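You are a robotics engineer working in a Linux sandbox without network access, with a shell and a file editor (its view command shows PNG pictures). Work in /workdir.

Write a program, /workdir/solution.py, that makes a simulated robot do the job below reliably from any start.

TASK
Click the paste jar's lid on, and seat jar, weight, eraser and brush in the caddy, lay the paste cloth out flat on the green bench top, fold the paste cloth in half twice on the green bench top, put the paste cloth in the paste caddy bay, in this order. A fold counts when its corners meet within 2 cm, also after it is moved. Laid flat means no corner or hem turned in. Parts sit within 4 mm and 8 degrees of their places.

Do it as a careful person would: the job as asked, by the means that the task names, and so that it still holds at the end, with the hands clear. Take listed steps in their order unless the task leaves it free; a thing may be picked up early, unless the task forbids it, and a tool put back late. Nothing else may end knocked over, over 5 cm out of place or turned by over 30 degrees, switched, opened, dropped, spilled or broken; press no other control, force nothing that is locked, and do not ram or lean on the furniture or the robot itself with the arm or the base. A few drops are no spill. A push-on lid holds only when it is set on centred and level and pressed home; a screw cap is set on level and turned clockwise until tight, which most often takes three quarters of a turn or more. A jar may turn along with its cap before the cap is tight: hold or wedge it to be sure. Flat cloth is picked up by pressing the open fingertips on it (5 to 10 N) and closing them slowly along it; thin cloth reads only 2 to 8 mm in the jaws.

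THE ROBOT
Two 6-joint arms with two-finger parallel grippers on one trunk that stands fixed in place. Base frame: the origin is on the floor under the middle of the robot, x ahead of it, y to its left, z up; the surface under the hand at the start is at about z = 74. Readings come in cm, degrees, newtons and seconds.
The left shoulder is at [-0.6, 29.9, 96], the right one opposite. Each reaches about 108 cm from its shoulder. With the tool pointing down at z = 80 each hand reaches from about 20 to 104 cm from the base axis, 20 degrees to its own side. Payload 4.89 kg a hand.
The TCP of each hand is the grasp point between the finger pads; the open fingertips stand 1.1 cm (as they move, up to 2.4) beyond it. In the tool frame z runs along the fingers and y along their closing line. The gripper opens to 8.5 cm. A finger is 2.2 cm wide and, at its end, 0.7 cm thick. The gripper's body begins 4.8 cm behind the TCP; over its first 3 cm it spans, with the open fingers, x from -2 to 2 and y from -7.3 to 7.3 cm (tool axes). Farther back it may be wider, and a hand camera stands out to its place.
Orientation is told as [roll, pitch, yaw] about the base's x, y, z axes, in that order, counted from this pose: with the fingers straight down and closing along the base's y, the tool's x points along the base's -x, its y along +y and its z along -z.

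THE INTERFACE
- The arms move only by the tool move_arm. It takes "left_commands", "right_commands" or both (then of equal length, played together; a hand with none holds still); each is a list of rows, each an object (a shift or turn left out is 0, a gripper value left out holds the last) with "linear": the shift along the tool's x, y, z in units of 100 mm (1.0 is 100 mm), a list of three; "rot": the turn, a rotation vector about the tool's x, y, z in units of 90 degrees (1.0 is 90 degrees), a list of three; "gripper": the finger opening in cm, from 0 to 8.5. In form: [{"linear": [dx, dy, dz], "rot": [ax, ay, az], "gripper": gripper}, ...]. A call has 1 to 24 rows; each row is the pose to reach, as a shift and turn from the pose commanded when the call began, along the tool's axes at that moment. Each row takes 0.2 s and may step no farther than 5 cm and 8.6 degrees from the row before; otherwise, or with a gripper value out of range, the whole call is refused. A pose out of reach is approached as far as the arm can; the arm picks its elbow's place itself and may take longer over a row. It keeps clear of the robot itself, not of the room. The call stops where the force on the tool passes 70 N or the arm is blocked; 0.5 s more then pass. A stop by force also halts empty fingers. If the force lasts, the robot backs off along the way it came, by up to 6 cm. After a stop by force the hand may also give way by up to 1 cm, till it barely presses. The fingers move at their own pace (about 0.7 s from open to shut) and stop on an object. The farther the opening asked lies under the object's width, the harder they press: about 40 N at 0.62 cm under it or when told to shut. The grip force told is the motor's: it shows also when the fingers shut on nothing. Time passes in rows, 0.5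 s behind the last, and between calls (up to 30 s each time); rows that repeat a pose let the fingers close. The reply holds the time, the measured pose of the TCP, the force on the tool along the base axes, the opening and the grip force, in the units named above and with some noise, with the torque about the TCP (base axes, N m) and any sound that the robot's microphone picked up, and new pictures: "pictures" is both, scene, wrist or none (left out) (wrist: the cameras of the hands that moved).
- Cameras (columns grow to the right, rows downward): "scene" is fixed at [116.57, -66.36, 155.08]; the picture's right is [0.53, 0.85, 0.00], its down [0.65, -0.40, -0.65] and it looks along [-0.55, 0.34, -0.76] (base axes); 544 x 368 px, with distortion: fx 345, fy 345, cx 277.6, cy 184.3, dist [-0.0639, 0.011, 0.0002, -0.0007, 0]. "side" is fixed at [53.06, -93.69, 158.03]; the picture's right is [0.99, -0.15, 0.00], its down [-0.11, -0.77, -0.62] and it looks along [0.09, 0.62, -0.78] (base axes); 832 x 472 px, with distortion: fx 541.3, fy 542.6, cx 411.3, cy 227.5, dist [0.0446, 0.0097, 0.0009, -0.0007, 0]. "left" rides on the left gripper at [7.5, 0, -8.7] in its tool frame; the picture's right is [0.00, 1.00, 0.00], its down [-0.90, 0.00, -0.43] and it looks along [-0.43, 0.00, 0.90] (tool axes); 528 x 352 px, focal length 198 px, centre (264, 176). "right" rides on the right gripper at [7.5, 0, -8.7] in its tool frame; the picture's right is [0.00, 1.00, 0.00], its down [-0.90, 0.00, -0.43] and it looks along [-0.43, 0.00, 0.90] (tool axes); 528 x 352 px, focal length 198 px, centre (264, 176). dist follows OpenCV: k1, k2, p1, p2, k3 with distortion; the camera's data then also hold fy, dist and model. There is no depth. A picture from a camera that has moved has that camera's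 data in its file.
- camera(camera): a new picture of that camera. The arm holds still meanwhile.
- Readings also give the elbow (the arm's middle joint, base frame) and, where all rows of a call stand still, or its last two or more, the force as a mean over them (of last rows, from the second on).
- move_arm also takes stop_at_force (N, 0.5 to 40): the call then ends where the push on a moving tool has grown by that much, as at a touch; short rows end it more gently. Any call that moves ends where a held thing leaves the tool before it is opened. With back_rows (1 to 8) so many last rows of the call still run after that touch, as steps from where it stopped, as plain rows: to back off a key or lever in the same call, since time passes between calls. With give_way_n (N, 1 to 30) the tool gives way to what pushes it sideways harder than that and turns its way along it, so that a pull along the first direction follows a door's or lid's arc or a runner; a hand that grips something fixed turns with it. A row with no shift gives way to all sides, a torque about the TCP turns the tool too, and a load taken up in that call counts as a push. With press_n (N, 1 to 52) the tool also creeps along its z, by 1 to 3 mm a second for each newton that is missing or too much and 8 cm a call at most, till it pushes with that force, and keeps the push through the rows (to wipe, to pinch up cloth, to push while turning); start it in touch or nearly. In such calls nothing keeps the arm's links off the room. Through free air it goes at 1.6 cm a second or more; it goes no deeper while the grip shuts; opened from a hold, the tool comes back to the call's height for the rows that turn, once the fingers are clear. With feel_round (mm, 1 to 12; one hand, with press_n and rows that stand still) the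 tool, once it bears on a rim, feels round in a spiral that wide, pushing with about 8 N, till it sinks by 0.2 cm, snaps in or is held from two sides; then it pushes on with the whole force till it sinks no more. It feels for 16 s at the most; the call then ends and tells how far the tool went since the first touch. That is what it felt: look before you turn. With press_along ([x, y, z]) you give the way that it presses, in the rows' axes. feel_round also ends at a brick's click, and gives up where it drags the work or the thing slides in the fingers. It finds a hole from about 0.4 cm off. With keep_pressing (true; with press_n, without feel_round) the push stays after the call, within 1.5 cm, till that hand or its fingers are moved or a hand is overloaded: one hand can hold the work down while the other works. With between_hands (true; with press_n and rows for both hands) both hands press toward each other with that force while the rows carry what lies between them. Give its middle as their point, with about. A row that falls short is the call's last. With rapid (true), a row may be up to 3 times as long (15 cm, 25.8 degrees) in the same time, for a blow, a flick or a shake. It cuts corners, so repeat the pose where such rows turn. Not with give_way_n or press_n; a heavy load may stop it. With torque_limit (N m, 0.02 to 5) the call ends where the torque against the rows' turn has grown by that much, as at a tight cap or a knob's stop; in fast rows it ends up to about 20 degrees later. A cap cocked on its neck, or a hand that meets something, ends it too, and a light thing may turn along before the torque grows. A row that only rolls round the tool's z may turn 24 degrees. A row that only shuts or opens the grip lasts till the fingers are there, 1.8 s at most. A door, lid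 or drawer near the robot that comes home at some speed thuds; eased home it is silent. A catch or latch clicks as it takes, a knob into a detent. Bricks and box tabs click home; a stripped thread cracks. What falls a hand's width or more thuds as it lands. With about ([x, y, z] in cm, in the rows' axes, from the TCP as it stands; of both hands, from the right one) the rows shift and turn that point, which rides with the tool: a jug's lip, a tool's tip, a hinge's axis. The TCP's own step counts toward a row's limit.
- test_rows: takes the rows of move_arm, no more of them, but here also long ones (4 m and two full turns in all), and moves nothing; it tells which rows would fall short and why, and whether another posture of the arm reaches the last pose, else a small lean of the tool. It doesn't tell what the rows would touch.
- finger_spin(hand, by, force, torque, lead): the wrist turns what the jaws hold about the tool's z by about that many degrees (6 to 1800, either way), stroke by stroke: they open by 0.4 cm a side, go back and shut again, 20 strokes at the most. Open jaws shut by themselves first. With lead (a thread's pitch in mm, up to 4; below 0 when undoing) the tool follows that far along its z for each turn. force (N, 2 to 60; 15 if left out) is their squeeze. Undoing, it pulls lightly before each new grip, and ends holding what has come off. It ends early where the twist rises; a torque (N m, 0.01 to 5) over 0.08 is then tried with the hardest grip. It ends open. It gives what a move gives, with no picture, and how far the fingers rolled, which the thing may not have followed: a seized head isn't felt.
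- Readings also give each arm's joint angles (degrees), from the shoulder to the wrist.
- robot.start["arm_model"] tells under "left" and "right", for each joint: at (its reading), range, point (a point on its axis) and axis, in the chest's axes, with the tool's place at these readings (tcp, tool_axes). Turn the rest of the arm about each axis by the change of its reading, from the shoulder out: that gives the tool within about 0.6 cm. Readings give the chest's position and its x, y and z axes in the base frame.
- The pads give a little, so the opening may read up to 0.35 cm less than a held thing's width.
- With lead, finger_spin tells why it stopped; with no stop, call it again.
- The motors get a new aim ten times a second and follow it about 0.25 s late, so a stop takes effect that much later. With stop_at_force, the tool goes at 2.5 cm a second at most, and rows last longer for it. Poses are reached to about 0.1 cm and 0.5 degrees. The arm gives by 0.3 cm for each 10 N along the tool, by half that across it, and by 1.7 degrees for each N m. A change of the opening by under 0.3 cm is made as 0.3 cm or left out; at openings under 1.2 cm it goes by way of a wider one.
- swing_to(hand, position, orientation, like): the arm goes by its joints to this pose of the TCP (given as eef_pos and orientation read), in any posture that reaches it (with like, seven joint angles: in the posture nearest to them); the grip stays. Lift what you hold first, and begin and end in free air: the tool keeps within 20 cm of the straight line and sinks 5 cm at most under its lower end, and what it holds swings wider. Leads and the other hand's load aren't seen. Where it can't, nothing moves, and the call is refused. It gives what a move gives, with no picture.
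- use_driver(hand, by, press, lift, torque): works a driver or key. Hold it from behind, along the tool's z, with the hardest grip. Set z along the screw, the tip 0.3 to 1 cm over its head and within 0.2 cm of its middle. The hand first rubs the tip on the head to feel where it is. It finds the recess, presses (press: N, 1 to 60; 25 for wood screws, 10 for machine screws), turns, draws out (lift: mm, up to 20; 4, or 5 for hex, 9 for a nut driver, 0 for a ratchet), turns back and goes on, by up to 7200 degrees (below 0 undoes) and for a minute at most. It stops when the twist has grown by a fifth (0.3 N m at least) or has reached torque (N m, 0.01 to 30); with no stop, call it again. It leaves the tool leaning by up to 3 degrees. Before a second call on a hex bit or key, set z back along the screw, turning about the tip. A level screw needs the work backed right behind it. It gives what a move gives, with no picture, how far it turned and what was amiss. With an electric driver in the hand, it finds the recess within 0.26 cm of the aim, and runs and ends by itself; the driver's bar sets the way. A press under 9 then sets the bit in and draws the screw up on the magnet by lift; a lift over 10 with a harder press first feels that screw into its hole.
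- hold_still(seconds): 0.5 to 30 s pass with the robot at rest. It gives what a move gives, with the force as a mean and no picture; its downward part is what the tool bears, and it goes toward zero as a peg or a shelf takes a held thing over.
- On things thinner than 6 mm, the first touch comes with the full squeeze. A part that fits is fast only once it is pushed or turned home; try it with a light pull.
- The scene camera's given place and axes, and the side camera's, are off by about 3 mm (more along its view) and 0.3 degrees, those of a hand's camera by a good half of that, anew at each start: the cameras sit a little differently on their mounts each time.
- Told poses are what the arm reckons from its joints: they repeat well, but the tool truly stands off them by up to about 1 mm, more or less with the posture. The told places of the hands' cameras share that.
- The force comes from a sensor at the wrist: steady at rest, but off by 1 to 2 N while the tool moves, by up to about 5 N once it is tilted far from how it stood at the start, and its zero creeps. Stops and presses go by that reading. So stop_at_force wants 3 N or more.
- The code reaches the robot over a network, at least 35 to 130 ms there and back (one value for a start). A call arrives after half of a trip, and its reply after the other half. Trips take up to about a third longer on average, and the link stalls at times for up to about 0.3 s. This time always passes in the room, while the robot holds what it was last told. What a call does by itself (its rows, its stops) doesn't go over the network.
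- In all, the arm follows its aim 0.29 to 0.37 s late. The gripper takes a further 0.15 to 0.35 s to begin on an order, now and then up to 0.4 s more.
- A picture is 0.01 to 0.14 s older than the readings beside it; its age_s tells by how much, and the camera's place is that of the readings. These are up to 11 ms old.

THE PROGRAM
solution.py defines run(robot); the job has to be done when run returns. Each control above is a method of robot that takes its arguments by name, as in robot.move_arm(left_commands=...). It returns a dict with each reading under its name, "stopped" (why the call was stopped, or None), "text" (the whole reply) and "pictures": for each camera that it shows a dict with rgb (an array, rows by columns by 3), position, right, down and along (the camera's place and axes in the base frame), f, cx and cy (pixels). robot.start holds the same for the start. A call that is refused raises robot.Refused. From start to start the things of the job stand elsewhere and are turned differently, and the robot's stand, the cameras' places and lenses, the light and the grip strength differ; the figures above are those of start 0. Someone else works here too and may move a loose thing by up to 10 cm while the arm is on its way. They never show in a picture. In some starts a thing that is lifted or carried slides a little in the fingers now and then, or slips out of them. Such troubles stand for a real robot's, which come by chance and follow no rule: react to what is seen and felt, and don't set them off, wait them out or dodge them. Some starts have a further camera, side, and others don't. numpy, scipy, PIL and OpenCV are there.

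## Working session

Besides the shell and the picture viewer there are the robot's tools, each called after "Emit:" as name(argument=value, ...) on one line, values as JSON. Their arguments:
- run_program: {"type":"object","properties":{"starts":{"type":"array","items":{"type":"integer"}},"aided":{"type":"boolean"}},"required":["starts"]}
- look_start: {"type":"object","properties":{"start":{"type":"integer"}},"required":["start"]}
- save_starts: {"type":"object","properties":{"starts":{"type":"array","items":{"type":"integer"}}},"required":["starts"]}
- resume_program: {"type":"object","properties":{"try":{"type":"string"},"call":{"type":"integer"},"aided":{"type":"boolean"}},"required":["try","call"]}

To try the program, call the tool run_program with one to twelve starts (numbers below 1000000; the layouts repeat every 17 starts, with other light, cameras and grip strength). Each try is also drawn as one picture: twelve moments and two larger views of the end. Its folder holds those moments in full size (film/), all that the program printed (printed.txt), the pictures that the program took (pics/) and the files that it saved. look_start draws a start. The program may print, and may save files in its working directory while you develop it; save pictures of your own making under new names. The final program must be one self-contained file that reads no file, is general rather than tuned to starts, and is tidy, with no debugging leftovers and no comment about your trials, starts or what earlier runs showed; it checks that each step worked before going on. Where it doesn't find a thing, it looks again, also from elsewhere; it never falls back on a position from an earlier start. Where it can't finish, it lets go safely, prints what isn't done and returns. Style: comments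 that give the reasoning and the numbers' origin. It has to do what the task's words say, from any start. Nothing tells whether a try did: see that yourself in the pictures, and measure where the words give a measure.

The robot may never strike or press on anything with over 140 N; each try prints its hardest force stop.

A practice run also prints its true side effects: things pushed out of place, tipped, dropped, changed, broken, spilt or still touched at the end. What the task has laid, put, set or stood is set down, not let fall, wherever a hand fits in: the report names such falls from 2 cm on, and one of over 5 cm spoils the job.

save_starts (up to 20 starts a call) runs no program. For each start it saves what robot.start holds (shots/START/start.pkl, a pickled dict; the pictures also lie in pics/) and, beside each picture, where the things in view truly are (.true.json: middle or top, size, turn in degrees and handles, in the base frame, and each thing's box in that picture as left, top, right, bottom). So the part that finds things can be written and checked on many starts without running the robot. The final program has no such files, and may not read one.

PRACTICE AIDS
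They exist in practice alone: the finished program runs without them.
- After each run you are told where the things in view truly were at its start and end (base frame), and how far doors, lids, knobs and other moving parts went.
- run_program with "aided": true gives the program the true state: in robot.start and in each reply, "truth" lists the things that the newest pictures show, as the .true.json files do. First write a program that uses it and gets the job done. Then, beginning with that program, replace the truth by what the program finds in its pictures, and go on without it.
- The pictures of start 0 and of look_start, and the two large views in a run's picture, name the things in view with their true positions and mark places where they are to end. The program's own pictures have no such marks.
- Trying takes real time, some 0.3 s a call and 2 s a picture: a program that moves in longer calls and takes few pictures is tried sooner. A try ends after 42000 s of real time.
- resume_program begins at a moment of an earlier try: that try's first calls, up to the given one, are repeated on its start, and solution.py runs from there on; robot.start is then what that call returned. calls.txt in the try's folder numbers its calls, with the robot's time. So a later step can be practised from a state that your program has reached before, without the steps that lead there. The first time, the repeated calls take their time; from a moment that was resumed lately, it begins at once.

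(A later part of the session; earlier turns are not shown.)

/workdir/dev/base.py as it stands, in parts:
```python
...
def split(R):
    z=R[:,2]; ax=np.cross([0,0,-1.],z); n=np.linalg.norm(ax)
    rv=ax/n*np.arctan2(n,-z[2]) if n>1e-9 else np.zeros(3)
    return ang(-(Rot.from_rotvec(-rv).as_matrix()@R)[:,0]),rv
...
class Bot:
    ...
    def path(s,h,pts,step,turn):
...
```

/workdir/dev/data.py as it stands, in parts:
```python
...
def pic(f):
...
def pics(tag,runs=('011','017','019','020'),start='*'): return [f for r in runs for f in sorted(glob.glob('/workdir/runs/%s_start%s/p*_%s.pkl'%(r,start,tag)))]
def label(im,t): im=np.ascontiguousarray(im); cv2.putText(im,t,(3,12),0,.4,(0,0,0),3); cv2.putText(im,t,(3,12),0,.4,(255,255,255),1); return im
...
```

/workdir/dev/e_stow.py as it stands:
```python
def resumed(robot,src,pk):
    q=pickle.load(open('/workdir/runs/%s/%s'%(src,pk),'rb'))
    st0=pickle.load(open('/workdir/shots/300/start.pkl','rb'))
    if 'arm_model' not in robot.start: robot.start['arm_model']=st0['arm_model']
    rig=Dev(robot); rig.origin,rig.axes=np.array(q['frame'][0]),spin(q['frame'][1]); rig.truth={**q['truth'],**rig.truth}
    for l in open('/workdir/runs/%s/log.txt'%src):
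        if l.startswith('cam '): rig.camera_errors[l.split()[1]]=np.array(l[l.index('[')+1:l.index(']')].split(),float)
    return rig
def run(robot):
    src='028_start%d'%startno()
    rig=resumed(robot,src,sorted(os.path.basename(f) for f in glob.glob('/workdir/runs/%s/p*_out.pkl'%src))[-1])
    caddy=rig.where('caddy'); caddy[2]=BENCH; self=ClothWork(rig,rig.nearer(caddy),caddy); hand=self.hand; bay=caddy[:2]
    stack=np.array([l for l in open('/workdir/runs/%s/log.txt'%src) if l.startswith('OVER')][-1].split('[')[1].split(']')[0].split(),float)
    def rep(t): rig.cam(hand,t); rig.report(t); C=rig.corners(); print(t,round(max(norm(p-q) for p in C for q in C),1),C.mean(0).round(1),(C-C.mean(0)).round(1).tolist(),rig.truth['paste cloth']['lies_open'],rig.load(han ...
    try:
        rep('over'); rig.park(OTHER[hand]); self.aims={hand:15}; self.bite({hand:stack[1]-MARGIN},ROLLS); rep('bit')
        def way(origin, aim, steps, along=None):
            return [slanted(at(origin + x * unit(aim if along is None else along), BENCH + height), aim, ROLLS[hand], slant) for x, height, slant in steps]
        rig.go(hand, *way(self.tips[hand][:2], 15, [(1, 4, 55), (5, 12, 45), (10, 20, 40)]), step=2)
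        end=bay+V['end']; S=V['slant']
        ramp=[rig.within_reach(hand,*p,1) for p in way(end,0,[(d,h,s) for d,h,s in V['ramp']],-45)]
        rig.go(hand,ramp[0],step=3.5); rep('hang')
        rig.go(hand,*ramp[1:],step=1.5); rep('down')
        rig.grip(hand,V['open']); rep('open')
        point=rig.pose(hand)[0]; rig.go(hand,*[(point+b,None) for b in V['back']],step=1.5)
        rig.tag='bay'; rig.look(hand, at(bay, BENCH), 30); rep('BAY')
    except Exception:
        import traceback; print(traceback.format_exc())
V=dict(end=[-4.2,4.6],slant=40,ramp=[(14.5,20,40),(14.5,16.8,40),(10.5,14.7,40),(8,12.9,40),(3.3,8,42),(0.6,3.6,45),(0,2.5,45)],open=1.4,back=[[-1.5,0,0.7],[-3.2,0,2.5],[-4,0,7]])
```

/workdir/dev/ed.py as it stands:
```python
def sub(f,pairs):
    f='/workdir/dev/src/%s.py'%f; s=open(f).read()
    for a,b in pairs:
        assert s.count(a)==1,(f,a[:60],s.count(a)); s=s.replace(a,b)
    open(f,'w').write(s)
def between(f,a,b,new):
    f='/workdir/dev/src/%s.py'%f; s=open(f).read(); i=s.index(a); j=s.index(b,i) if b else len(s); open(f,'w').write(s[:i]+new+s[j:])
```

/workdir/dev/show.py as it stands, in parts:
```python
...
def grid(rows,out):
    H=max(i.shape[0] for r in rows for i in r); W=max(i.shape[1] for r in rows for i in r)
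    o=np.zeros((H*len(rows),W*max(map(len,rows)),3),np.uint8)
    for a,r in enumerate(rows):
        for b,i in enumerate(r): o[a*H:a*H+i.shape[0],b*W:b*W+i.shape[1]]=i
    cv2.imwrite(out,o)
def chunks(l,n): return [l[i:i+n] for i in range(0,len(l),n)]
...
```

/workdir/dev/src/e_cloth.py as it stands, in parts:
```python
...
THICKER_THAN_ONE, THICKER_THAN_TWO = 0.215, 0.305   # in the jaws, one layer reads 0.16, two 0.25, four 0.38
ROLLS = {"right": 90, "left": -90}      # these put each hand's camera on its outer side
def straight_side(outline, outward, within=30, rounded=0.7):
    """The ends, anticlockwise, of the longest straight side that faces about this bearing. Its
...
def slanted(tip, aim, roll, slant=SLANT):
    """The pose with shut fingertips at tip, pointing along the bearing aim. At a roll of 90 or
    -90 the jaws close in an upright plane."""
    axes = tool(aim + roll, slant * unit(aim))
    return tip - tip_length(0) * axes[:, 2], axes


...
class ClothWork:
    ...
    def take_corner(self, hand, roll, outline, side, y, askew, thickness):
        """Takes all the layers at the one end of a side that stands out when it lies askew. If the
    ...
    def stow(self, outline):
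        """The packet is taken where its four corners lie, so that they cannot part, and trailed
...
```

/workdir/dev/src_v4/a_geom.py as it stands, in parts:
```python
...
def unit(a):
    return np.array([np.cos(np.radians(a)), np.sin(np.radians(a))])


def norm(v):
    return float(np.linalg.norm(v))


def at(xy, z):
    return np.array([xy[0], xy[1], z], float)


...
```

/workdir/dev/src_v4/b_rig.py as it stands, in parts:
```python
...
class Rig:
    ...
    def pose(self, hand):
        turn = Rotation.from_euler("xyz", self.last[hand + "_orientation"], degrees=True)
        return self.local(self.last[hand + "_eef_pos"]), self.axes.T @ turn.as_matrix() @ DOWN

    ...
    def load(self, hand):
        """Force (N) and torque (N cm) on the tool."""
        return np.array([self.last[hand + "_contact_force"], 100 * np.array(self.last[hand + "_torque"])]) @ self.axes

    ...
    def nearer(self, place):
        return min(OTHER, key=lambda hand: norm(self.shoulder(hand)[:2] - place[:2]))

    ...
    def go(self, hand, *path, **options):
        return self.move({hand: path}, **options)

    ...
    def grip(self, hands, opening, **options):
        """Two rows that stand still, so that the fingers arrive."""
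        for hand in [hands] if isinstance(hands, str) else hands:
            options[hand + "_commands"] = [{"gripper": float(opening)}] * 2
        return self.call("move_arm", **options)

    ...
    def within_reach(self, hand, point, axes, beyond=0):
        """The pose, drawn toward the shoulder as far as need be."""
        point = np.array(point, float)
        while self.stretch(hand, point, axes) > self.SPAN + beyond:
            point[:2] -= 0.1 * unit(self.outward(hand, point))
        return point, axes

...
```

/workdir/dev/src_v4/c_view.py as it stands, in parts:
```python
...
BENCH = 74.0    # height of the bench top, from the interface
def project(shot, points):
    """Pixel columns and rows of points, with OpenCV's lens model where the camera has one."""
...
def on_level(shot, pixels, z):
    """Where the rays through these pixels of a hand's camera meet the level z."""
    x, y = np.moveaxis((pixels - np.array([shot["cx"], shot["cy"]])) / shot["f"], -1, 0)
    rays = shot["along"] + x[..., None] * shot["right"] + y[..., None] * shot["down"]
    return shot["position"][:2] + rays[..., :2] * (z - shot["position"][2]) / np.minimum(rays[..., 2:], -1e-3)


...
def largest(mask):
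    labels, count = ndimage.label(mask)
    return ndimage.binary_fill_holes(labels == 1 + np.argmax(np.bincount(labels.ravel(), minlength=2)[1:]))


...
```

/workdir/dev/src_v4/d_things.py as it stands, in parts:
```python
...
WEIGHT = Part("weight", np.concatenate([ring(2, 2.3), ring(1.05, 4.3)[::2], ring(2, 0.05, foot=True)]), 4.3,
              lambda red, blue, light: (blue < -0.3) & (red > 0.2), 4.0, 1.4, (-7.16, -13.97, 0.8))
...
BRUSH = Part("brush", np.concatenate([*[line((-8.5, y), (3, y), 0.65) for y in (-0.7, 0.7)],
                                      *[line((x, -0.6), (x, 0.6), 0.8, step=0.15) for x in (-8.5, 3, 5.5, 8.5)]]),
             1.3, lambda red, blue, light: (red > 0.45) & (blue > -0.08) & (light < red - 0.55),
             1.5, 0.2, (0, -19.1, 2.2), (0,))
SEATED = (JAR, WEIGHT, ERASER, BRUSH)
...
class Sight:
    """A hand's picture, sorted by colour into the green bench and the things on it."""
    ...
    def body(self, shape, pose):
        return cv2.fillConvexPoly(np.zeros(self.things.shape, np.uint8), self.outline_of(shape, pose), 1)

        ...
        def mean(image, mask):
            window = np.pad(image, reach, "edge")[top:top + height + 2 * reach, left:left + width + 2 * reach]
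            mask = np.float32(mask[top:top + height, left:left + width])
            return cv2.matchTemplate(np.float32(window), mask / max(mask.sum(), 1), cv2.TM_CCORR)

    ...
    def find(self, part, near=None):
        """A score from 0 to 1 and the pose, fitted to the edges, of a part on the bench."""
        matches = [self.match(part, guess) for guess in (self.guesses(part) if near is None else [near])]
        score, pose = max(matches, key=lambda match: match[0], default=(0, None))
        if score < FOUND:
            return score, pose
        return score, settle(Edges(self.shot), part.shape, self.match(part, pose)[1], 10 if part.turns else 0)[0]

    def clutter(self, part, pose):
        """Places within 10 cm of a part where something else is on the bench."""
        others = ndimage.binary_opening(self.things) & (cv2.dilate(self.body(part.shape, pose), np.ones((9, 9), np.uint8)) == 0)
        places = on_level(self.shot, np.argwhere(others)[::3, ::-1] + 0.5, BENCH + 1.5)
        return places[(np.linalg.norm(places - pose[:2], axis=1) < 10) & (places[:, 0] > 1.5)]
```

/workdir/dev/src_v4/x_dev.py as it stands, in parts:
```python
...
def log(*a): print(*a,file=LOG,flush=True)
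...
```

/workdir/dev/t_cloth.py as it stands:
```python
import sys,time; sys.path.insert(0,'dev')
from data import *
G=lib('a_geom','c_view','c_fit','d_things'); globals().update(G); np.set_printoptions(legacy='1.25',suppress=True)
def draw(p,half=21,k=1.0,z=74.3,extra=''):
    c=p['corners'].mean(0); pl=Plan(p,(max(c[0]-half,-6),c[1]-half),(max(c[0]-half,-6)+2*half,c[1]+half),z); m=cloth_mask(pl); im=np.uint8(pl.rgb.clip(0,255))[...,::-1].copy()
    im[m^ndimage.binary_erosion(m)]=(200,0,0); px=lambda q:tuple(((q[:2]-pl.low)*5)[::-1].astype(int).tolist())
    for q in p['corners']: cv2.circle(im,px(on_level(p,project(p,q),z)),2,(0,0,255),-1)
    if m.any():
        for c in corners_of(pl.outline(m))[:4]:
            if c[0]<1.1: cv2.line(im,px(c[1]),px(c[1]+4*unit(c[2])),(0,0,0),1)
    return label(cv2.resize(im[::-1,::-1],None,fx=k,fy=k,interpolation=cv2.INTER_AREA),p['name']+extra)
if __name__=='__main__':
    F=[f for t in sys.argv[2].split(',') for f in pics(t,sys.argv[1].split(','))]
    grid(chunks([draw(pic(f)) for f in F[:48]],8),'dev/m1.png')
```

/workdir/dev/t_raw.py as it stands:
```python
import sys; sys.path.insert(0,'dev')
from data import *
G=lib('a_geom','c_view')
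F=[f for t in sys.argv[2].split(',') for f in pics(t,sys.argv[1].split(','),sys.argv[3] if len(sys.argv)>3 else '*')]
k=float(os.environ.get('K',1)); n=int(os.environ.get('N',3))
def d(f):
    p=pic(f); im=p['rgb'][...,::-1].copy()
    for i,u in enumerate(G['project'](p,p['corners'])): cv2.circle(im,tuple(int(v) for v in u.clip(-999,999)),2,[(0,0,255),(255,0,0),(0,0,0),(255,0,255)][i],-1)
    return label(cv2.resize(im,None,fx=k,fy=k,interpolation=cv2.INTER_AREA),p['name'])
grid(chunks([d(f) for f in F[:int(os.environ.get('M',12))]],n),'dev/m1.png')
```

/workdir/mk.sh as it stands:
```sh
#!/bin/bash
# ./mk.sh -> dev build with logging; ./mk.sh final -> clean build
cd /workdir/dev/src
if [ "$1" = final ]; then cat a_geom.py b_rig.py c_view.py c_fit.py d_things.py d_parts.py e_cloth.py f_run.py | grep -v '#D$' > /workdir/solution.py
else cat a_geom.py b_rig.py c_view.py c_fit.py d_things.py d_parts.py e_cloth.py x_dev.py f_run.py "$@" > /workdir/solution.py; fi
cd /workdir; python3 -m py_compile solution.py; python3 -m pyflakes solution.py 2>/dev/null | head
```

View /workdir/dev/m1.png

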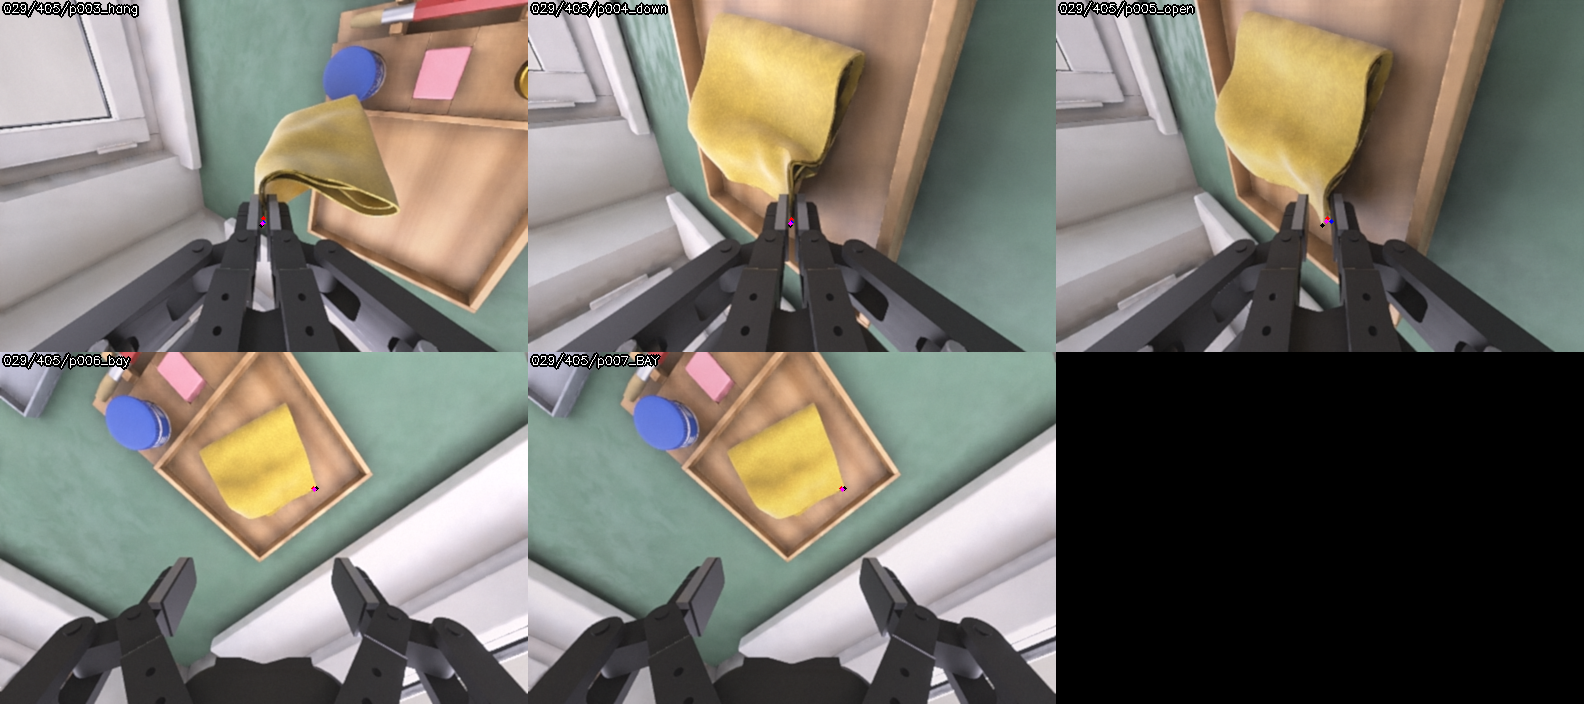

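```bash
cd /workdir; sed -i "s/V\['ramp'\]\],-45)/V['ramp']],V['along'])/" dev/e_stow.py; sed -i "s/^V=dict(end=\[-4.2,4.6\],/V=dict(along=-25,end=[-4.6,4.4],/" dev/e_stow.py; sed -i "s/rep('over'); //; s/; rep('bit')//; s/; rep('hang')//" dev/e_stow.py; ./mk.sh ../e_stow.py; tail -1 dev/e_stow.py
```

```text
V=dict(along=-25,end=[-4.6,4.4],slant=40,ramp=[(14.5,20,40),(14.5,16.8,40),(10.5,14.7,40),(8,12.9,40),(3.3,8,42),(0.6,3.6,45),(0,2.5,45)],open=1.4,back=[[-1.5,0,0.7],[-3.2,0,2.5],[-4,0,7]])
```

Emit:
resume_program(try="028_start405", call=306, aided=true)

```text
start 405: the program ran to its end; ended at 496 s after 16 calls; force stops 0; side effects: rinse tray was pushed out of place; picture: runs/030_start405/film.png
truly, at the start (base frame, cm): paste jar middle [58.2, -46.9, 76.4], turned -7.0 degrees; brass weight middle [62.4, -30.0, 76.1], turned 18.0 degrees; eraser middle [66.0, -37.4, 75.4], turned -73.0 degrees; paste brush middle [81.1, -20.5, 74.6], turned 120.0 degrees; jar lid middle [71.3, -19.4, 74.6], turned 39.0 degrees; paste cloth middle [64.8, -65.1, 76.0], its own corners [[61.7, -59.6, 74.5], [53.5, -66.4, 74.5], [59.9, -73.1, 74.5], [73.9, -66.6, 74.5]], 39% lying open; green bench top top [59.4, -79.2, 74.0], turned -135.0 degrees; paste caddy bay top [88.5, -38.8, 74.8], turned -135.0 degrees; letter k block middle [51.3, -75.6, 76.0], turned -135.0 degrees; drip tray middle [64.0, -65.6, 74.9], turned -134.0 degrees; letter m block middle [47.9, -79.0, 76.0], turned -135.0 degrees; second right window handle middle [89.4, -0.5, 117.7], turned to 0.0 degrees (shut 0.0, open 90.0); letter o block middle [54.7, -79.0, 76.0], turned -135.0 degrees; letter r block middle [51.3, -82.4, 76.0], turned -135.0 degrees; type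 spacer middle [44.5, -82.4, 75.8], turned -135.0 degrees; type board middle [51.3, -82.4, 74.6], turned -135.0 degrees
truly, at the end (base frame, cm): paste jar middle [83.6, -53.4, 77.2], turned -1.0 degrees; brass weight middle [73.5, -43.4, 76.9], turned 31.0 degrees; eraser middle [78.4, -48.4, 76.2], turned -135.0 degrees; paste brush middle [75.0, -52.1, 76.8], turned -135.0 degrees; jar lid middle [83.6, -53.4, 79.5], turned 56.0 degrees; paste cloth middle [89.1, -38.8, 75.7], its own corners [[89.8, -31.0, 75.1], [89.5, -30.6, 74.9], [89.2, -30.8, 75.7], [89.5, -30.8, 75.2]], 24% lying open; green bench top top [59.4, -79.2, 74.0], turned -135.0 degrees; paste caddy bay top [88.5, -38.8, 74.8], turned -135.0 degrees; paste caddy middle [84.9, -42.4, 75.7], turned -135.0 degrees; second right window handle middle [89.4, -0.5, 117.7], turned to 0.0 degrees (shut 0.0, open 90.0); drip tray middle [68.2, -70.0, 74.9], turned -135.0 degrees
truly, parts that move: second right window handle turns from 0 (shut) to 90 (open) degrees: 0 at the start, 0 to 0 on the way, 0 at the end
down 1.3 [27.   4.8 76.9] [[0.4, 0.2, -0.4], [0.2, 0.2, -0.2], [-0.4, -0.3, 0.5], [-0.2, -0.1, 0.1]] 0.23 [ 3. -2.  1.]
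open 1.0 [27.1  5.2 76.4] [[0.3, 0.1, -0.4], [-0.2, -0.0, -0.2], [-0.1, -0.1, 0.5], [0.0, 0.1, 0.0]] 0.23 [ 4. -3.  0.]
BAY 0.9 [27.   5.6 75.2] [[0.4, 0.1, -0.1], [-0.1, 0.1, -0.3], [-0.2, -0.2, 0.5], [0.0, 0.0, -0.0]] 0.24 [-0.  0. -1.]
```

```bash
cd /workdir; K=0.8 N=3 python3 dev/t_raw.py 030 down,open,BAY
```

```text
(no output)
```

View /workdir/dev/m1.png

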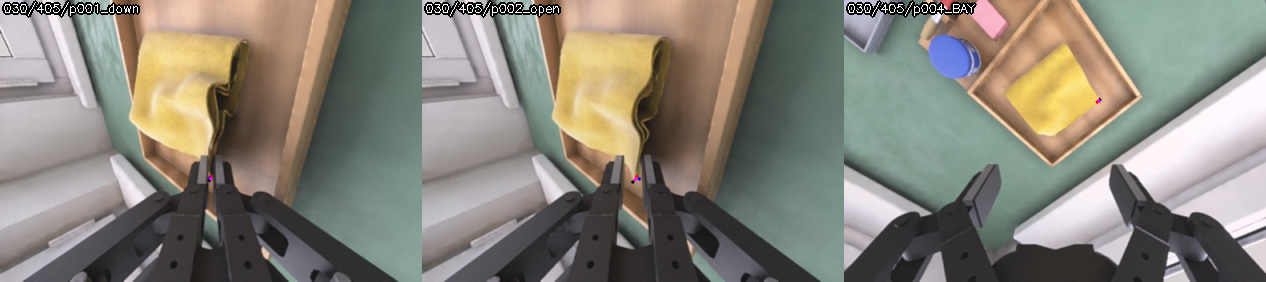

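```bash
cd /workdir; cat > /tmp/e1.py <<'E'
import sys; sys.path.insert(0,'dev')
from ed import *
between('e_cloth','    def stow(self','        self.place = bay\n','''    def stow(self, outline):
        """The packet is taken where its four corners lie, so that they cannot part. It hangs 16 cm
        long by its diagonal, and is trailed into the bay along that. The bay's floor is 0.8 cm
        up, and at a slant of 45 degrees the finger's links still clear its wall."""
        rig, bay = self.rig, self.caddy[:2]
        hand, side = rig.nearer(bay), straight_side(outline, 170, 35, 2)
        self.take_corner(hand, ROLLS[hand], outline, side, side[:, 1].mean(), 15, THICKER_THAN_TWO)

        def way(origin, along, aim, steps):
            return [rig.within_reach(hand, *slanted(at(origin + far * unit(along), BENCH + height), aim, ROLLS[hand], slant), 1)
                    for far, height, slant in steps]

        aim = self.aims[hand]
        ramp = way(bay + [-4.6, 4.4], -30, 0, [(14.5, 20, 40), (14.5, 16.8, 40), (10.5, 14.7, 40), (8, 12.9, 40),
                                               (3.3, 8, 42), (0.6, 3.6, 45), (0, 2.5, 45)])
        rig.go(hand, *way(self.tips[hand][:2], aim, aim, [(1, 4, 55), (5, 12, 45), (10, 20, 40)]), step=2)
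        rig.go(hand, ramp[0], step=3.5)
        rig.go(hand, *ramp[1:], step=1.5)
        rig.grip(hand, 1.4)
        rig.go(hand, *[(rig.pose(hand)[0] + [-back, 0, up], None) for back, up in ((1.5, 0.7), (3.2, 2.5), (4, 7))], step=1.5)
''')
E
python3 /tmp/e1.py; grep -H -B2 -A3 'STOP.*held thing left' runs/02[1268]_start*/log.txt | grep -v '^--' | grep 'took\|STOP\|saw\|pinch\|bite\|NOTE' | sed 's#runs/##; s#/log.txt##; s/the held thing left.*//' | cut -c1-150 | head -70
```

```text
028_start402:  STOP 632.4 stopped in row 1 (left hand): 
028_start403-saw eraser q0.65 [-0.12 -0.04] 0.2
028_start403-took eraser 3.84 hold 313 0 180
028_start403:  STOP 240.3 stopped in row 1 (right hand): 
028_start403-saw eraser q0.65 [-0.3   0.11] -0.7
028_start403-took eraser 3.8 hold 312 0 180
028_start405-saw weight q0.92 [-0.04  0.09] 
028_start405-took weight 4.0 hold 45 0 -1
028_start405:  STOP 107.5 stopped in row 2 (right hand): 
028_start405-saw weight q0.89 [-0.08  0.06] 
028_start405-took weight 4.0 hold 30 0 14
028_start409-saw weight q0.91 [ 0.02 -0.05] 
028_start409-took weight 4.0 hold 345 0 -357
028_start409:  STOP 106.6 stopped in row 4 (left hand): 
028_start409-saw weight q0.90 [ 0.08 -0.1 ] 
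028_start409-took weight 4.0 hold 345 0 -357
028_start411-saw jar q0.92 [ 0.03 -0.06] 
028_start411-took jar 5.17 hold 15 6 -25
028_start411:  STOP 81.6 stopped in row 8 (left hand): 
```

```bash
cd /workdir; grep -h 'TROUBLE' runs/02[1268]_start*/log.txt | cut -c1-70 | sed 's/row [0-9]*//' | sort | uniq -c | sort -rn | head -20; grep -l 'held thing left' runs/*/log.txt | sed 's#runs/##; s#/log.txt##' | tr '\n' ' '; echo; for s in 403 405 409 411; do echo == $s; grep -A4 -B1 'STOP.*held thing left' runs/028_start$s/log.txt | cut -c1-110; done; grep -h 'touch' runs/028_start402/log.txt | cut -c1-140
```

```text
     19 TROUBLE the cloth does not slide as it should
     12 TROUBLE the cloth was not found
      8 TROUBLE the second fold is out of true
      6 TROUBLE the right hand could not get where it was needed
      5 TROUBLE the weight was missed
      5 TROUBLE the cloth does not lie folded in the bay
      4 TROUBLE the brush was not found
      3 TROUBLE the lid has been moved
      3 TROUBLE the jar was not found
      3 TROUBLE the eraser did not go into its place
      3 TROUBLE stopped in  (left hand): the held thing left the tool
      2 TROUBLE the lid was missed
      2 TROUBLE the first fold is out of true
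      2 TROUBLE stopped in  (right hand): the held thing left the tool
      2 TROUBLE a move was refused ( steps farther than a row can; nothi
      1 TROUBLE the lower half does not lie straight
      1 TROUBLE the jar did not go into its place
      1 TROUBLE the hem was missed
      1 TROUBLE the eraser was missed
      1 TROUBLE the caddy was not found again
006_start123 006_start38 007_start140 007_start4 007_start89 008_start19 008_start4 009_start123 009_start4 009_start89 010_start28 011_start11 011_start3 019_start10 028_start402 028_start403 028_start405 028_start409 028_start411 
== 403
took eraser 3.84 hold 313 0 180
  STOP 240.3 stopped in row 1 (right hand): the held thing left the tool; the commanded pose is now the measur
TROUBLE stopped in row 1 (right hand): the held thing left the tool
saw eraser q0.65 [-0.3   0.11] -0.7
took eraser 3.8 hold 312 0 180
saw caddy q0.82 [-0.03 -0.04] -0.5
== 405
took weight 4.0 hold 45 0 -1
  STOP 107.5 stopped in row 2 (right hand): the held thing left the tool; the commanded pose is now the measur
TROUBLE stopped in row 2 (right hand): the held thing left the tool
saw weight q0.89 [-0.08  0.06] 
took weight 4.0 hold 30 0 14
saw caddy q0.87 [-0.1   0.13] -0.0
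== 409
took weight 4.0 hold 345 0 -357
  STOP 106.6 stopped in row 4 (left hand): the held thing left the tool; the commanded pose is now the measure
TROUBLE stopped in row 4 (left hand): the held thing left the tool
saw weight q0.90 [ 0.08 -0.1 ] 
took weight 4.0 hold 345 0 -357
saw caddy q0.92 [0.03 0.01] -0.1
== 411
took jar 5.17 hold 15 6 -25
  STOP 81.6 stopped in row 8 (left hand): the held thing left the tool; the commanded pose is now the measured
TROUBLE stopped in row 8 (left hand): the held thing left the tool
seek again jar 0
seek again jar 0
seek again jar 0.06
  touch 0.15 [-1.9 -0.2  5.8] [2.3 0.1] [0.  0.  2.4]
  touch -0.01 [-1.   0.2  5.3] [1.2 0. ] [-0.1   0.07] z74.8 tilt0
  touch 0.92 [-7.   0.4  6.5] [5.2 1.3] [-0.04  0.07] z75.5 tilt5
  touch 0.71 [-4.8  0.4  6.8] [2.9 1. ] [-0.04  0.07] z74.9 tilt15
  touch 0.54 [-3.8  0.7  5.2] [ 1.7 -0.5] [-0.24  0.07] z74.5 tilt19
  touch 0.48 [-2.6  0.6  8.8] [-0.1 -0.4] [-0.34  0.07] z74.5 tilt20
  touch 1.16 [-2.2  1.   6.9] [ 2.8 -3. ] [0.37 0.17] z76.0 tilt1
  touch 1.19 [-2.8  0.9  6. ] [ 1.4 -1.9] [0.17 0.07] z76.0 tilt1
  touch 1.17 [-2.3  1.5  6.2] [ 3. -3.] [0.17 0.27] z76.0 tilt1
  touch 1.13 [-0.8 -0.2  7.4] [-0.3  1.9] [0.07 0.17] z75.9 tilt1
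  touch 1.17 [-0.1 -0.2  5.7] [-2.4  0.8] [0.07 0.17] z76.0 tilt1
  touch 1.18 [-2.4  0.3  7.9] [ 2.4 -2.2] [0.17 0.07] z76.0 tilt1
  touch 1.19 [-0.1  0.5  6.4] [ 2.4 -1.6] [0.17 0.17] z76.0 tilt1
  touch 1.13 [-0.5 -0.2  7.3] [-0.8  2. ] [-0.03  0.17] z75.9 tilt1
  touch 1.25 [-1.9  1.1  6.9] [ 1.2 -2.3] [0.27 0.07] z76.0 tilt0
  touch 1.26 [-2.8  0.4  7.1] [ 2.9 -1.2] [0.17 0.07] z76.0 tilt0
  touch 0.05 [ 0.4 -0.1  5.9] [-3.5  0.6] [0.07 0.17] z74.8 tilt0
  touch -0.04 [-2.4  0.4  6.6] [ 1.8 -0.9] [0.2 0.1] z76.2 tilt0
```

```bash
cd /workdir; for f in runs/02[268]_start*/log.txt; do grep -A1 'SET brush' $f | tail -2 | tr '\n' ' ' | sed 's/z76.2 tilt0//; s/SET brush//; s/saw brush q0.00/ err/'; grep 'saw brush q0.[1-9]' $f | tail -1 | cut -c10-50; done | head -40; grep -h 'touch' runs/02[268]_start*/log.txt | awk '{printf "%s ", $2}' | tr ' ' '\n' | awk '{b=sprintf("%.1f",$1); c[b]++} END{for(k in c) print k, c[k]}' | sort -n | tr '\n' ';'; cat dev/src/c_fit.py
```

```text
 [0.07 0.08]   err [ 0.02 -0.15] -0.1  q0.85 [0.1  0.02] -0.2
 [-0.2  0. ]   err [0.04 0.09] -0.5  q0.81 [-0.08 -0.01] 0.3
 [-0.21  0.08]   err [-0.03  0.05] -0.2  q0.74 [-0.    0.12] 0.1
 [-0.14  0.01]   err [ 0.17 -0.05] -0.0  q0.81 [0.17 0.11] 0.6
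 [0.21 0.08]   err [ 0.02 -0.01] 0.0  q0.75 [ 0.11 -0.03] -0.4
 [-0.28  0.15]   err [ 0.17 -0.  ] -1.2  q0.79 [0.03 0.1 ] 0.2
 [-0.21  0.08]   err [ 0.13 -0.08] -0.1  q0.78 [0.17 0.05] -0.1
 [-0. -0.]   err [ 0.03 -0.1 ] -0.1  q0.73 [ 0.09 -0.02] -0.2
 [-0.2  0.1]   err [ 0.01 -0.01] -0.1  q0.82 [-0.09  0.03] -0.2
 [-0.14  0.01] z76.1 tilt7  err [ 0.02 -0.06] -0.3  q0.78 [0.05 0.04] -0.5
 [-0.    0.01]   err [0.07 0.06] 0.3  q0.73 [0.11 0.27] 0.3
 [0.   0.15]   err [0.14 0.04] 0.1  q0.76 [0.07 0.08] -0.5
 [0.07 0.08]   err [ 0.19 -0.13] -0.1  q0.83 [ 0.09 -0.05] -0.4
 [ 0.21 -0.06]   err [0.03 0.01] -0.2  q0.82 [-0.    0.02] 0.6
 [0.07 0.08]   err [0.13 0.08] -0.0  q0.76 [-0.    0.11] -0.3
 [-0.14  0.01]   err [ 0.1  -0.05] -0.2  q0.73 [0.15 0.08] -0.1
 [-0. -0.]   err [-0.11  0.02] -0.1  q0.82 [-0.07  0.03] -0.2
 [0.07 0.08]   err [ 0.1 -0. ] -0.6  q0.71 [0.11 0.27] 0.2
 [0. 0.]   err [ 0.01 -0.03] 0.1  q0.74 [ 0.09 -0.03] 0.2
 [0.1 0.1]   err [ 0.08 -0.15] -0.5  q0.76 [ 0.08 -0.03] -0.3
 [-0.14  0.01]   err [-0.06  0.1 ] 0.1  q0.67 [0.05 0.  ] -0.2
 [ 0.1 -0. ]   err [-0.  0.] 0.8  q0.82 [0.07 0.07] -0.1
 [-0.1 -0. ]   err [ 0.04 -0.05] 0.9  q0.71 [ 0.05 -0.3 ] 0.2
 [-0.14  0.01]   err [-0.11  0.03] 0.1  q0.63 [-0.07  0.06] 0.7
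 [ 0.3 -0. ]   err [-0.04  0.06] -0.1  q0.67 [-0.03  0.03] -0.5
 [0.2 0.1]   err [0.05 0.15] 0.1  q0.74 [0.01 0.12] -0.0
 [-0.26  0.08]   err [ 0.06 -0.03] -0.5  q0.73 [-0.27  0.04] -0.3
 [-0.    0.15]   err [-0.01  0.09] -0.1  q0.74 [-0.05  0.01] -0.3
 [-0.14  0.15]   err [-0.08  0.08] -0.2  q0.69 [-0.    0.13] -0.1
 [-0.1  0.1]   err [-0.09 -0.03] -0.3  q0.74 [0.06 0.08] 0.3
 [-0.    0.01]   err [0.   0.01] 0.7  q0.74 [ 0.04 -0.15] -0.6
 [-0.14  0.01]   err [0.07 0.05] -0.1  q0.73 [-0.02 -0.04] -0.1
 [-0.3  0. ]   err [ 0.07 -0.02] -0.4  q0.67 [-0.02 -0.19] 0.2
 [-0.1  0.1]   err [0.   0.17] 0.1  q0.76 [-0.01  0.06] 0.6
-0.2 1;-0.1 19;-0.0 37;0.0 56;0.1 27;0.2 24;0.3 6;0.5 5;0.7 17;0.9 5;1.0 4;1.1 2;1.2 18;1.3 8;# ---------------------------------------------------------------- fitting shapes to pictures

FINGER_ROW = 195    # in a hand's picture the fingertips begin just below this row


def line(a, b, z, foot=False, step=0.5):
    """Edge points as rows of x, y, z, the edge's direction, and whether it is at the foot."""
    a, b = np.array(a, float), np.array(b, float)
    count = max(3, round(norm(b - a) / step))
    return np.array([[*(a + (b - a) * (k + 1) / (count + 1)), z, *(b - a) / norm(b - a), foot] for k in range(count)])


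def box(x, y, z, foot=False, step=0.5):
    corners = [(x[0], y[0]), (x[1], y[0]), (x[1], y[1]), (x[0], y[1])]
    return np.concatenate([line(a, b, z, foot, step) for a, b in zip(corners, corners[1:] + corners[:1])])


def ring(radius, z, foot=False, centre=(0, 0)):
    return np.array([[*(centre + radius * unit(a)), z, *unit(a + 90), foot] for a in range(0, 360, 10)])


def placed(shape, pose):
    """The points of a shape whose origin is at pose: x, y, z and its turn about the vertical."""
    return shape[:, :3] @ spin(pose[3]).T + pose[:3]


def remounted(shot, error):
    """A picture's camera, shifted and turned along its own axes by six numbers (cm, degrees)."""
    axes = np.array([shot["right"], shot["down"], shot["along"]])
    right, down, along = Rotation.from_rotvec(error[3:], degrees=True).as_matrix().T @ axes
    return {**shot, "position": shot["position"] + error[:3] @ axes, "right": right, "down": down, "along": along}


class Edges:
    """The colour edges of a picture. Hue counts more than light, which shadows change too."""

    def __init__(self, shot, blur=0.9, rows=FINGER_ROW):
        self.shot, self.rows = shot, min(rows, len(shot["rgb"]) - 3)
        red, blue, light = tints(shot["rgb"].astype(np.float32) + 40)
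        smooth = cv2.GaussianBlur(np.dstack([light, 2 * red, 2 * blue]), (0, 0), blur)
        self.slopes = [np.float32(blur * slope) for slope in np.gradient(smooth, axis=(1, 0))]

    def visible(self, shape, pose):
        """The part of a shape that the picture can show, and the edges' normals in it."""
        points, along = placed(shape, pose), np.pad(turned(shape[:, 3:5], pose[3]), ((0, 0), (0, 1)))
        pixels = project(self.shot, points)
        facing = np.cross(self.shot["position"] - points, along)[:, 2] > 0
        keep = (facing | (shape[:, 5] == 0)) & np.all(
            (pixels > 3) & (pixels < [self.shot["rgb"].shape[1] - 3, self.rows]), 1)
        way = project(self.shot, points[keep] + 0.01 * along[keep]) - pixels[keep]
        return shape[keep], way[:, ::-1] * [1, -1] / np.linalg.norm(way, axis=1, keepdims=True)

    def strength(self, pixels, normals):
        """How sharply the colour changes across an edge at these pixels, and not along it."""
        at_pixels = np.float32(pixels - 0.5)
        du, dv = (cv2.remap(slope, at_pixels, None, cv2.INTER_LINEAR) for slope in self.slopes)
        u, v = normals[:, :1], normals[:, 1:]
        across, along = np.linalg.norm(du * u + dv * v, axis=-1), np.linalg.norm(dv * u - du * v, axis=-1)
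        return np.maximum(across - 0.6 * along, 0)

    def search(self, shape, pose, reach, swing, step):
        """The pose, within reach (cm) and swing (degrees), at which most edges are met."""
        size = np.linalg.norm(shape[:, :2], axis=1).mean()
        line_of = np.linspace(-reach, reach, 2 * round(reach / step) + 1)
        shifts = np.array([[x, y, 0] for x in line_of for y in line_of])
        best = 0.0, np.array(pose, float)
        for turn in np.linspace(-swing, swing, 2 * round(np.radians(swing) * size / step) + 1):
            trial = pose + np.array([0, 0, 0, turn])
            part, normals = self.visible(shape, trial)
            if len(part) > 12:
                found = self.strength(project(self.shot, placed(part, trial) + shifts[:, None]), normals)
                scores = (found / (found + 0.07)).mean(1)
                if scores.max() > best[0]:
                    best = scores.max(), trial + [*shifts[scores.argmax()], 0]
        return best[1]

    def matches(self, shape, pose, reach):
        """Pairs points of the shape with the sharpest edge within reach (pixels) across them."""
        part, normals = self.visible(shape, pose)
        if len(part) == 0:
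            return part, normals, normals, np.zeros(0)
        steps = np.arange(-reach, reach + 0.01, 0.25)
        pixels = project(self.shot, placed(part, pose))
        found = ndimage.gaussian_filter1d(self.strength(pixels + steps[:, None, None] * normals, normals), 1.5, 0, mode="nearest")
        peak, every = found.argmax(0), np.arange(len(part))
        inner = np.clip(peak, 1, len(steps) - 2)
        before, top, after = (found[inner + k, every] for k in (-1, 0, 1))
        offset = steps[inner] + 0.125 * np.clip((after - before) / (2 * top - before - after + 1e-9), -2, 2)
        return part, normals, pixels + offset[:, None] * normals, (peak == inner) * top / (top + 0.02)


def adjust(pairs, shots, pose, leeway, width):
    """Robust least squares over paired edge points. The unknowns are the pose and the camera's
    error (see remounted), each held to its first value within its leeway."""
    start = values = np.array([*pose, *np.zeros(6)])
    weights = np.concatenate([pair[3] for pair in pairs])

    def misses(v):
        return np.concatenate([((project(remounted(shot, v[4:]), placed(part, v[:4])) - target) * normals).sum(1)
                               for shot, (part, normals, target, _) in zip(shots, pairs)])

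    for width in (3 * width, width):
        # Pixels along one edge err alike, so each counts as known to 1.5 pixels only.
        trust = weights / np.hypot(1, misses(values) / width) / 1.5
        values = least_squares(lambda v: np.append(trust * misses(v), (v - start) / leeway),
                               values, x_scale=leeway, max_nfev=4).x
    found = (np.abs(misses(values)) < 1) & (weights > 0.4)
    return values[:4], found.sum() / max(len(found), 20), values[4:]


def settle(edges, shape, pose, swing, rise=0):
    """Draws a pose that is right to about two pixels onto the edges."""
    leeway = np.array([1, 1, rise, swing, *np.zeros(6)]) + 1e-4
    for width in (3, 2, 1.5):
        pose, share, _ = adjust([edges.matches(shape, pose, width)], [edges.shot], pose, leeway, 0.3 * width)
    return pose, share


def fit(shot, shape, pose, reach, swing=0, rise=0, rows=FINGER_ROW):
    """The pose of a shape near a guess, and the share of its edges that bear it out. It may lie
    within reach (cm) aside, swing (degrees) turned and rise (cm) higher or lower. The search
    steps by three pixels on a blurred picture, then by one."""
    pixel = norm(shot["position"] - pose[:3]) / shot["f"]
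    size = np.linalg.norm(shape[:, :2], axis=1).mean()
    coarse, sharp, fits = Edges(shot, 2.2, rows), Edges(shot, 0.9, rows), []
    for lift in np.linspace(-rise, rise, 2 * round(rise / 0.4) + 1):
        found = coarse.search(shape, pose + np.array([0, 0, lift, 0]), reach, swing, 3 * pixel)
        found = sharp.search(shape, found, 5 * pixel, min(swing, np.degrees(3 * pixel / size)), pixel)
        fits.append(settle(sharp, shape, found, swing, rise))
    return max(fits, key=lambda found: found[1])


def calibrate(shots, shape, pose):
    """A hand camera's error, from pictures of one shape taken with the wrist rolled differently.
    The leeways are the interface's figures for how differently a camera sits."""
    poses = [fit(shot, shape, pose, 2.5, 3, 0.8)[0] for shot in shots]
    error = np.zeros(6)
    for width in (2, 2, 1.5):
        pairs = [Edges(remounted(shot, error)).matches(shape, seen, width) for shot, seen in zip(shots, poses)]
        pose, share, error = adjust(pairs, shots, pose, np.array([2, 2, 1e-4, 5, 0.2, 0.2, 0.4, 0.2, 0.2, 0.2]), 0.6)
        poses = [pose] * len(shots)
    return pose, share, error
```

```bash
cd /workdir; grep -l 'SET brush.*tilt[1-9]' runs/02[1268]_start*/log.txt; python3 - <<'E'
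import glob,collections
for f in sorted(glob.glob('runs/02[1268]_start*/log.txt')):
    part=None; seq=[]
    def flush():
        if seq and (max(seq)>0.25 and part!='lid' or max(seq,default=0)>0.5): print(f[5:-8],part,seq)
    for l in open(f):
        if l.startswith('took'): flush(); part=l.split()[1]; seq=[]
        if l.startswith('  touch'): seq.append(float(l.split()[1]))
    flush()
E
```

```text
runs/021_start6/log.txt
runs/022_start216/log.txt
021_start14 eraser [1.24, 0.06]
022_start210 eraser [1.19, 0.03]
022_start211 lid [0.52]
022_start214 eraser [1.17, 1.16, 1.17, -0.03]
022_start216 eraser [1.3, 0.12]
022_start220 eraser [1.31, 1.3, 1.3, 1.3, 1.32, 1.27, 0.1]
026_start204 weight [0.45]
026_start211 jar [0.98, 0.97, 0.96, 0.96, 0.95, 0.92, 0.91, 0.91]
026_start211 eraser [0.29]
026_start325 eraser [0.33]
028_start402 weight [0.92, 0.71, 0.54, 0.48]
028_start402 eraser [1.16, 1.19, 1.17, 1.13, 1.17, 1.18, 1.19, 1.13]
028_start402 eraser [1.25, 1.26, 0.05]
028_start403 eraser [0.68, 0.65, 0.66, 0.66, 0.66, 0.66, 0.66, 0.66]
028_start403 eraser [1.23, 1.23, 1.22, 1.23, 1.21, 0.03]
028_start404 eraser [1.2, 0.01]
028_start405 eraser [0.45]
028_start409 eraser [0.74, 0.74, 0.73, 0.72, 0.71, 0.71, 0.71, 0.72]
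028_start409 eraser [1.23, 0.01]
```

```bash
cd /workdir; for r in 021_start6 022_start216; do grep -B6 'SET brush' runs/$r/log.txt | cut -c1-140; grep FINAL runs/$r/log.txt; done; python3 - <<'E'
import pickle,glob
p=pickle.load(open(sorted(glob.glob('runs/022_start216/p*set_brush.pkl'))[-1],'rb')); print(p['truth']['paste brush'])
E
K=1 N=2 python3 dev/t_raw.py 022 caddy_brush,set_brush 216
```

```text
  touch 0.05 [-0.9 -1.9  8. ] [-0.9  2.8] [-0.01 -0.03] z74.8 tilt0
SET eraser [-0.01 -0.03] z74.8 tilt0
saw brush q0.81 [0.06 0.11] -0.3
took brush 1.48 hold 98 0 0
saw caddy q0.67 [0.13 0.03] -0.0
  touch -0.68 [-1.6  0.8  2.7] [-0.3  0. ] [8.91 0.15] z75.5 tilt16
SET brush [9.26 0.22] z73.9 tilt10
SET eraser [-0.01 -0.03] z74.8 tilt0
saw brush q0.78 [0.05 0.04] -0.5
took brush 1.48 hold 127 0 0
slip -0.2
saw caddy q0.63 [ 0.09 -0.11] -0.3
  touch -0.09 [-1.3 -1.2  8.6] [-1.7  0.2] [-0.07 -0.06] z76.1 tilt7
SET brush [-0.14  0.01] z76.1 tilt7
{'name': 'paste brush', 'centre': [74.9, -52.2, 76.9], 'size': [1.5, 17.0, 1.3], 'yaw': -135.0, 'tilt': 7, 'foot_top_z': [76.1, 77.7]}
```

View /workdir/dev/m1.png

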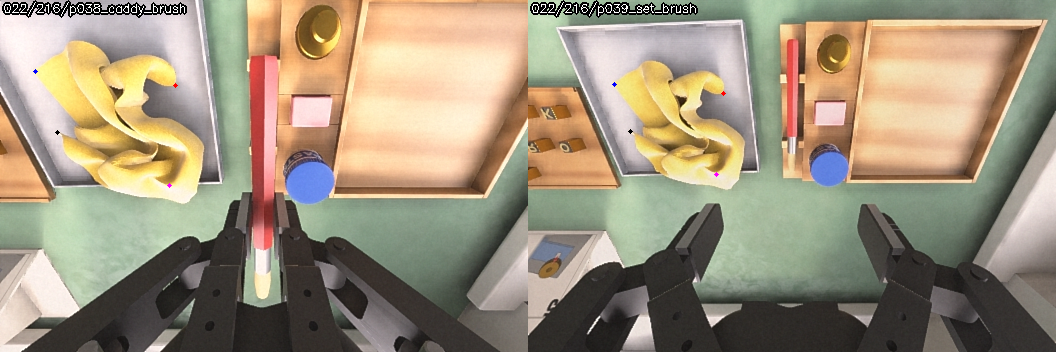

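```bash
cd /workdir; cat > /tmp/e1.py <<'E'
import sys; sys.path.insert(0,'dev')
from ed import *
sub('d_things',[('''    def clutter(self, part, pose):''','''    def tint_of(self, part, pose):
        return np.median(np.dstack(self.tints)[(self.body(part.shape, pose) > 0) & part.colour(*self.tints)], 0)

    def patch(self, tint, low, high):
        """The places within a box, 3 cm over the bench, of the largest patch of about this tint."""
        places = on_level(self.shot, np.moveaxis(np.indices(self.things.shape)[::-1], 0, -1) + 0.5, BENCH + 3)
        unlike = np.linalg.norm((np.dstack(self.tints) - tint) * [1, 1, 0.2], axis=-1) / norm(tint[:2])
        unlike[np.any((places < low) | (places > high), -1)] = 9
        like = ndimage.binary_opening(unlike < min(0.5, ndimage.uniform_filter(unlike, 7).min() + 0.15))
        return places[largest(like)]

    def clutter(self, part, pose):''')])
E
python3 /tmp/e1.py; cat > dev/t_patch.py <<'E'
import sys; sys.path.insert(0,'dev')
from t_cloth import *
ims=[]; R=[]
for f in pics('final',['026','028'])+pics('set_brush',['022']):
    p=pic(f); S=Sight(p); d=os.path.dirname(f); row=[]
    im=p['rgb'][...,::-1].copy()
    for part in SEATED:
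        q=pic(sorted(glob.glob(d+'/p*_close_%s.pkl'%part.name))[-1]); c,a=q['T'][part.name]; Q=Sight(q)
        sc,pose=Q.find(part)
        if pose is None: row.append(-1); continue
        tint=Q.tint_of(part,pose); P=S.patch(tint,(18,-22.5 if part is WEIGHT else -48),(46,13))
        c=p['T'][part.name][0][:2]+([-2.75,0] if part is BRUSH else [0,0])
        e=norm(P.mean(0)-c) if len(P) else 9; row.append(round(e,1))
        if e>1.3 and len(P):
            for u in project(p,np.c_[P,np.full(len(P),77)]).astype(int): im[u[1],u[0]]=(255,0,255)
    R.append(row)
    if max(row)>1.3: ims.append(label(cv2.resize(im[:200,100:430],None,fx=.9,fy=.9),p['name'][:7]+str(row)))
print(len(R),np.median(R,0),(np.array(R)>1.3).sum(0))
if ims: grid(chunks(ims[:15],5),'dev/m1.png')
E
python3 dev/t_patch.py
```

```text
21 [1.3 0.2 0.2 0.6] [6 5 9 7]
```

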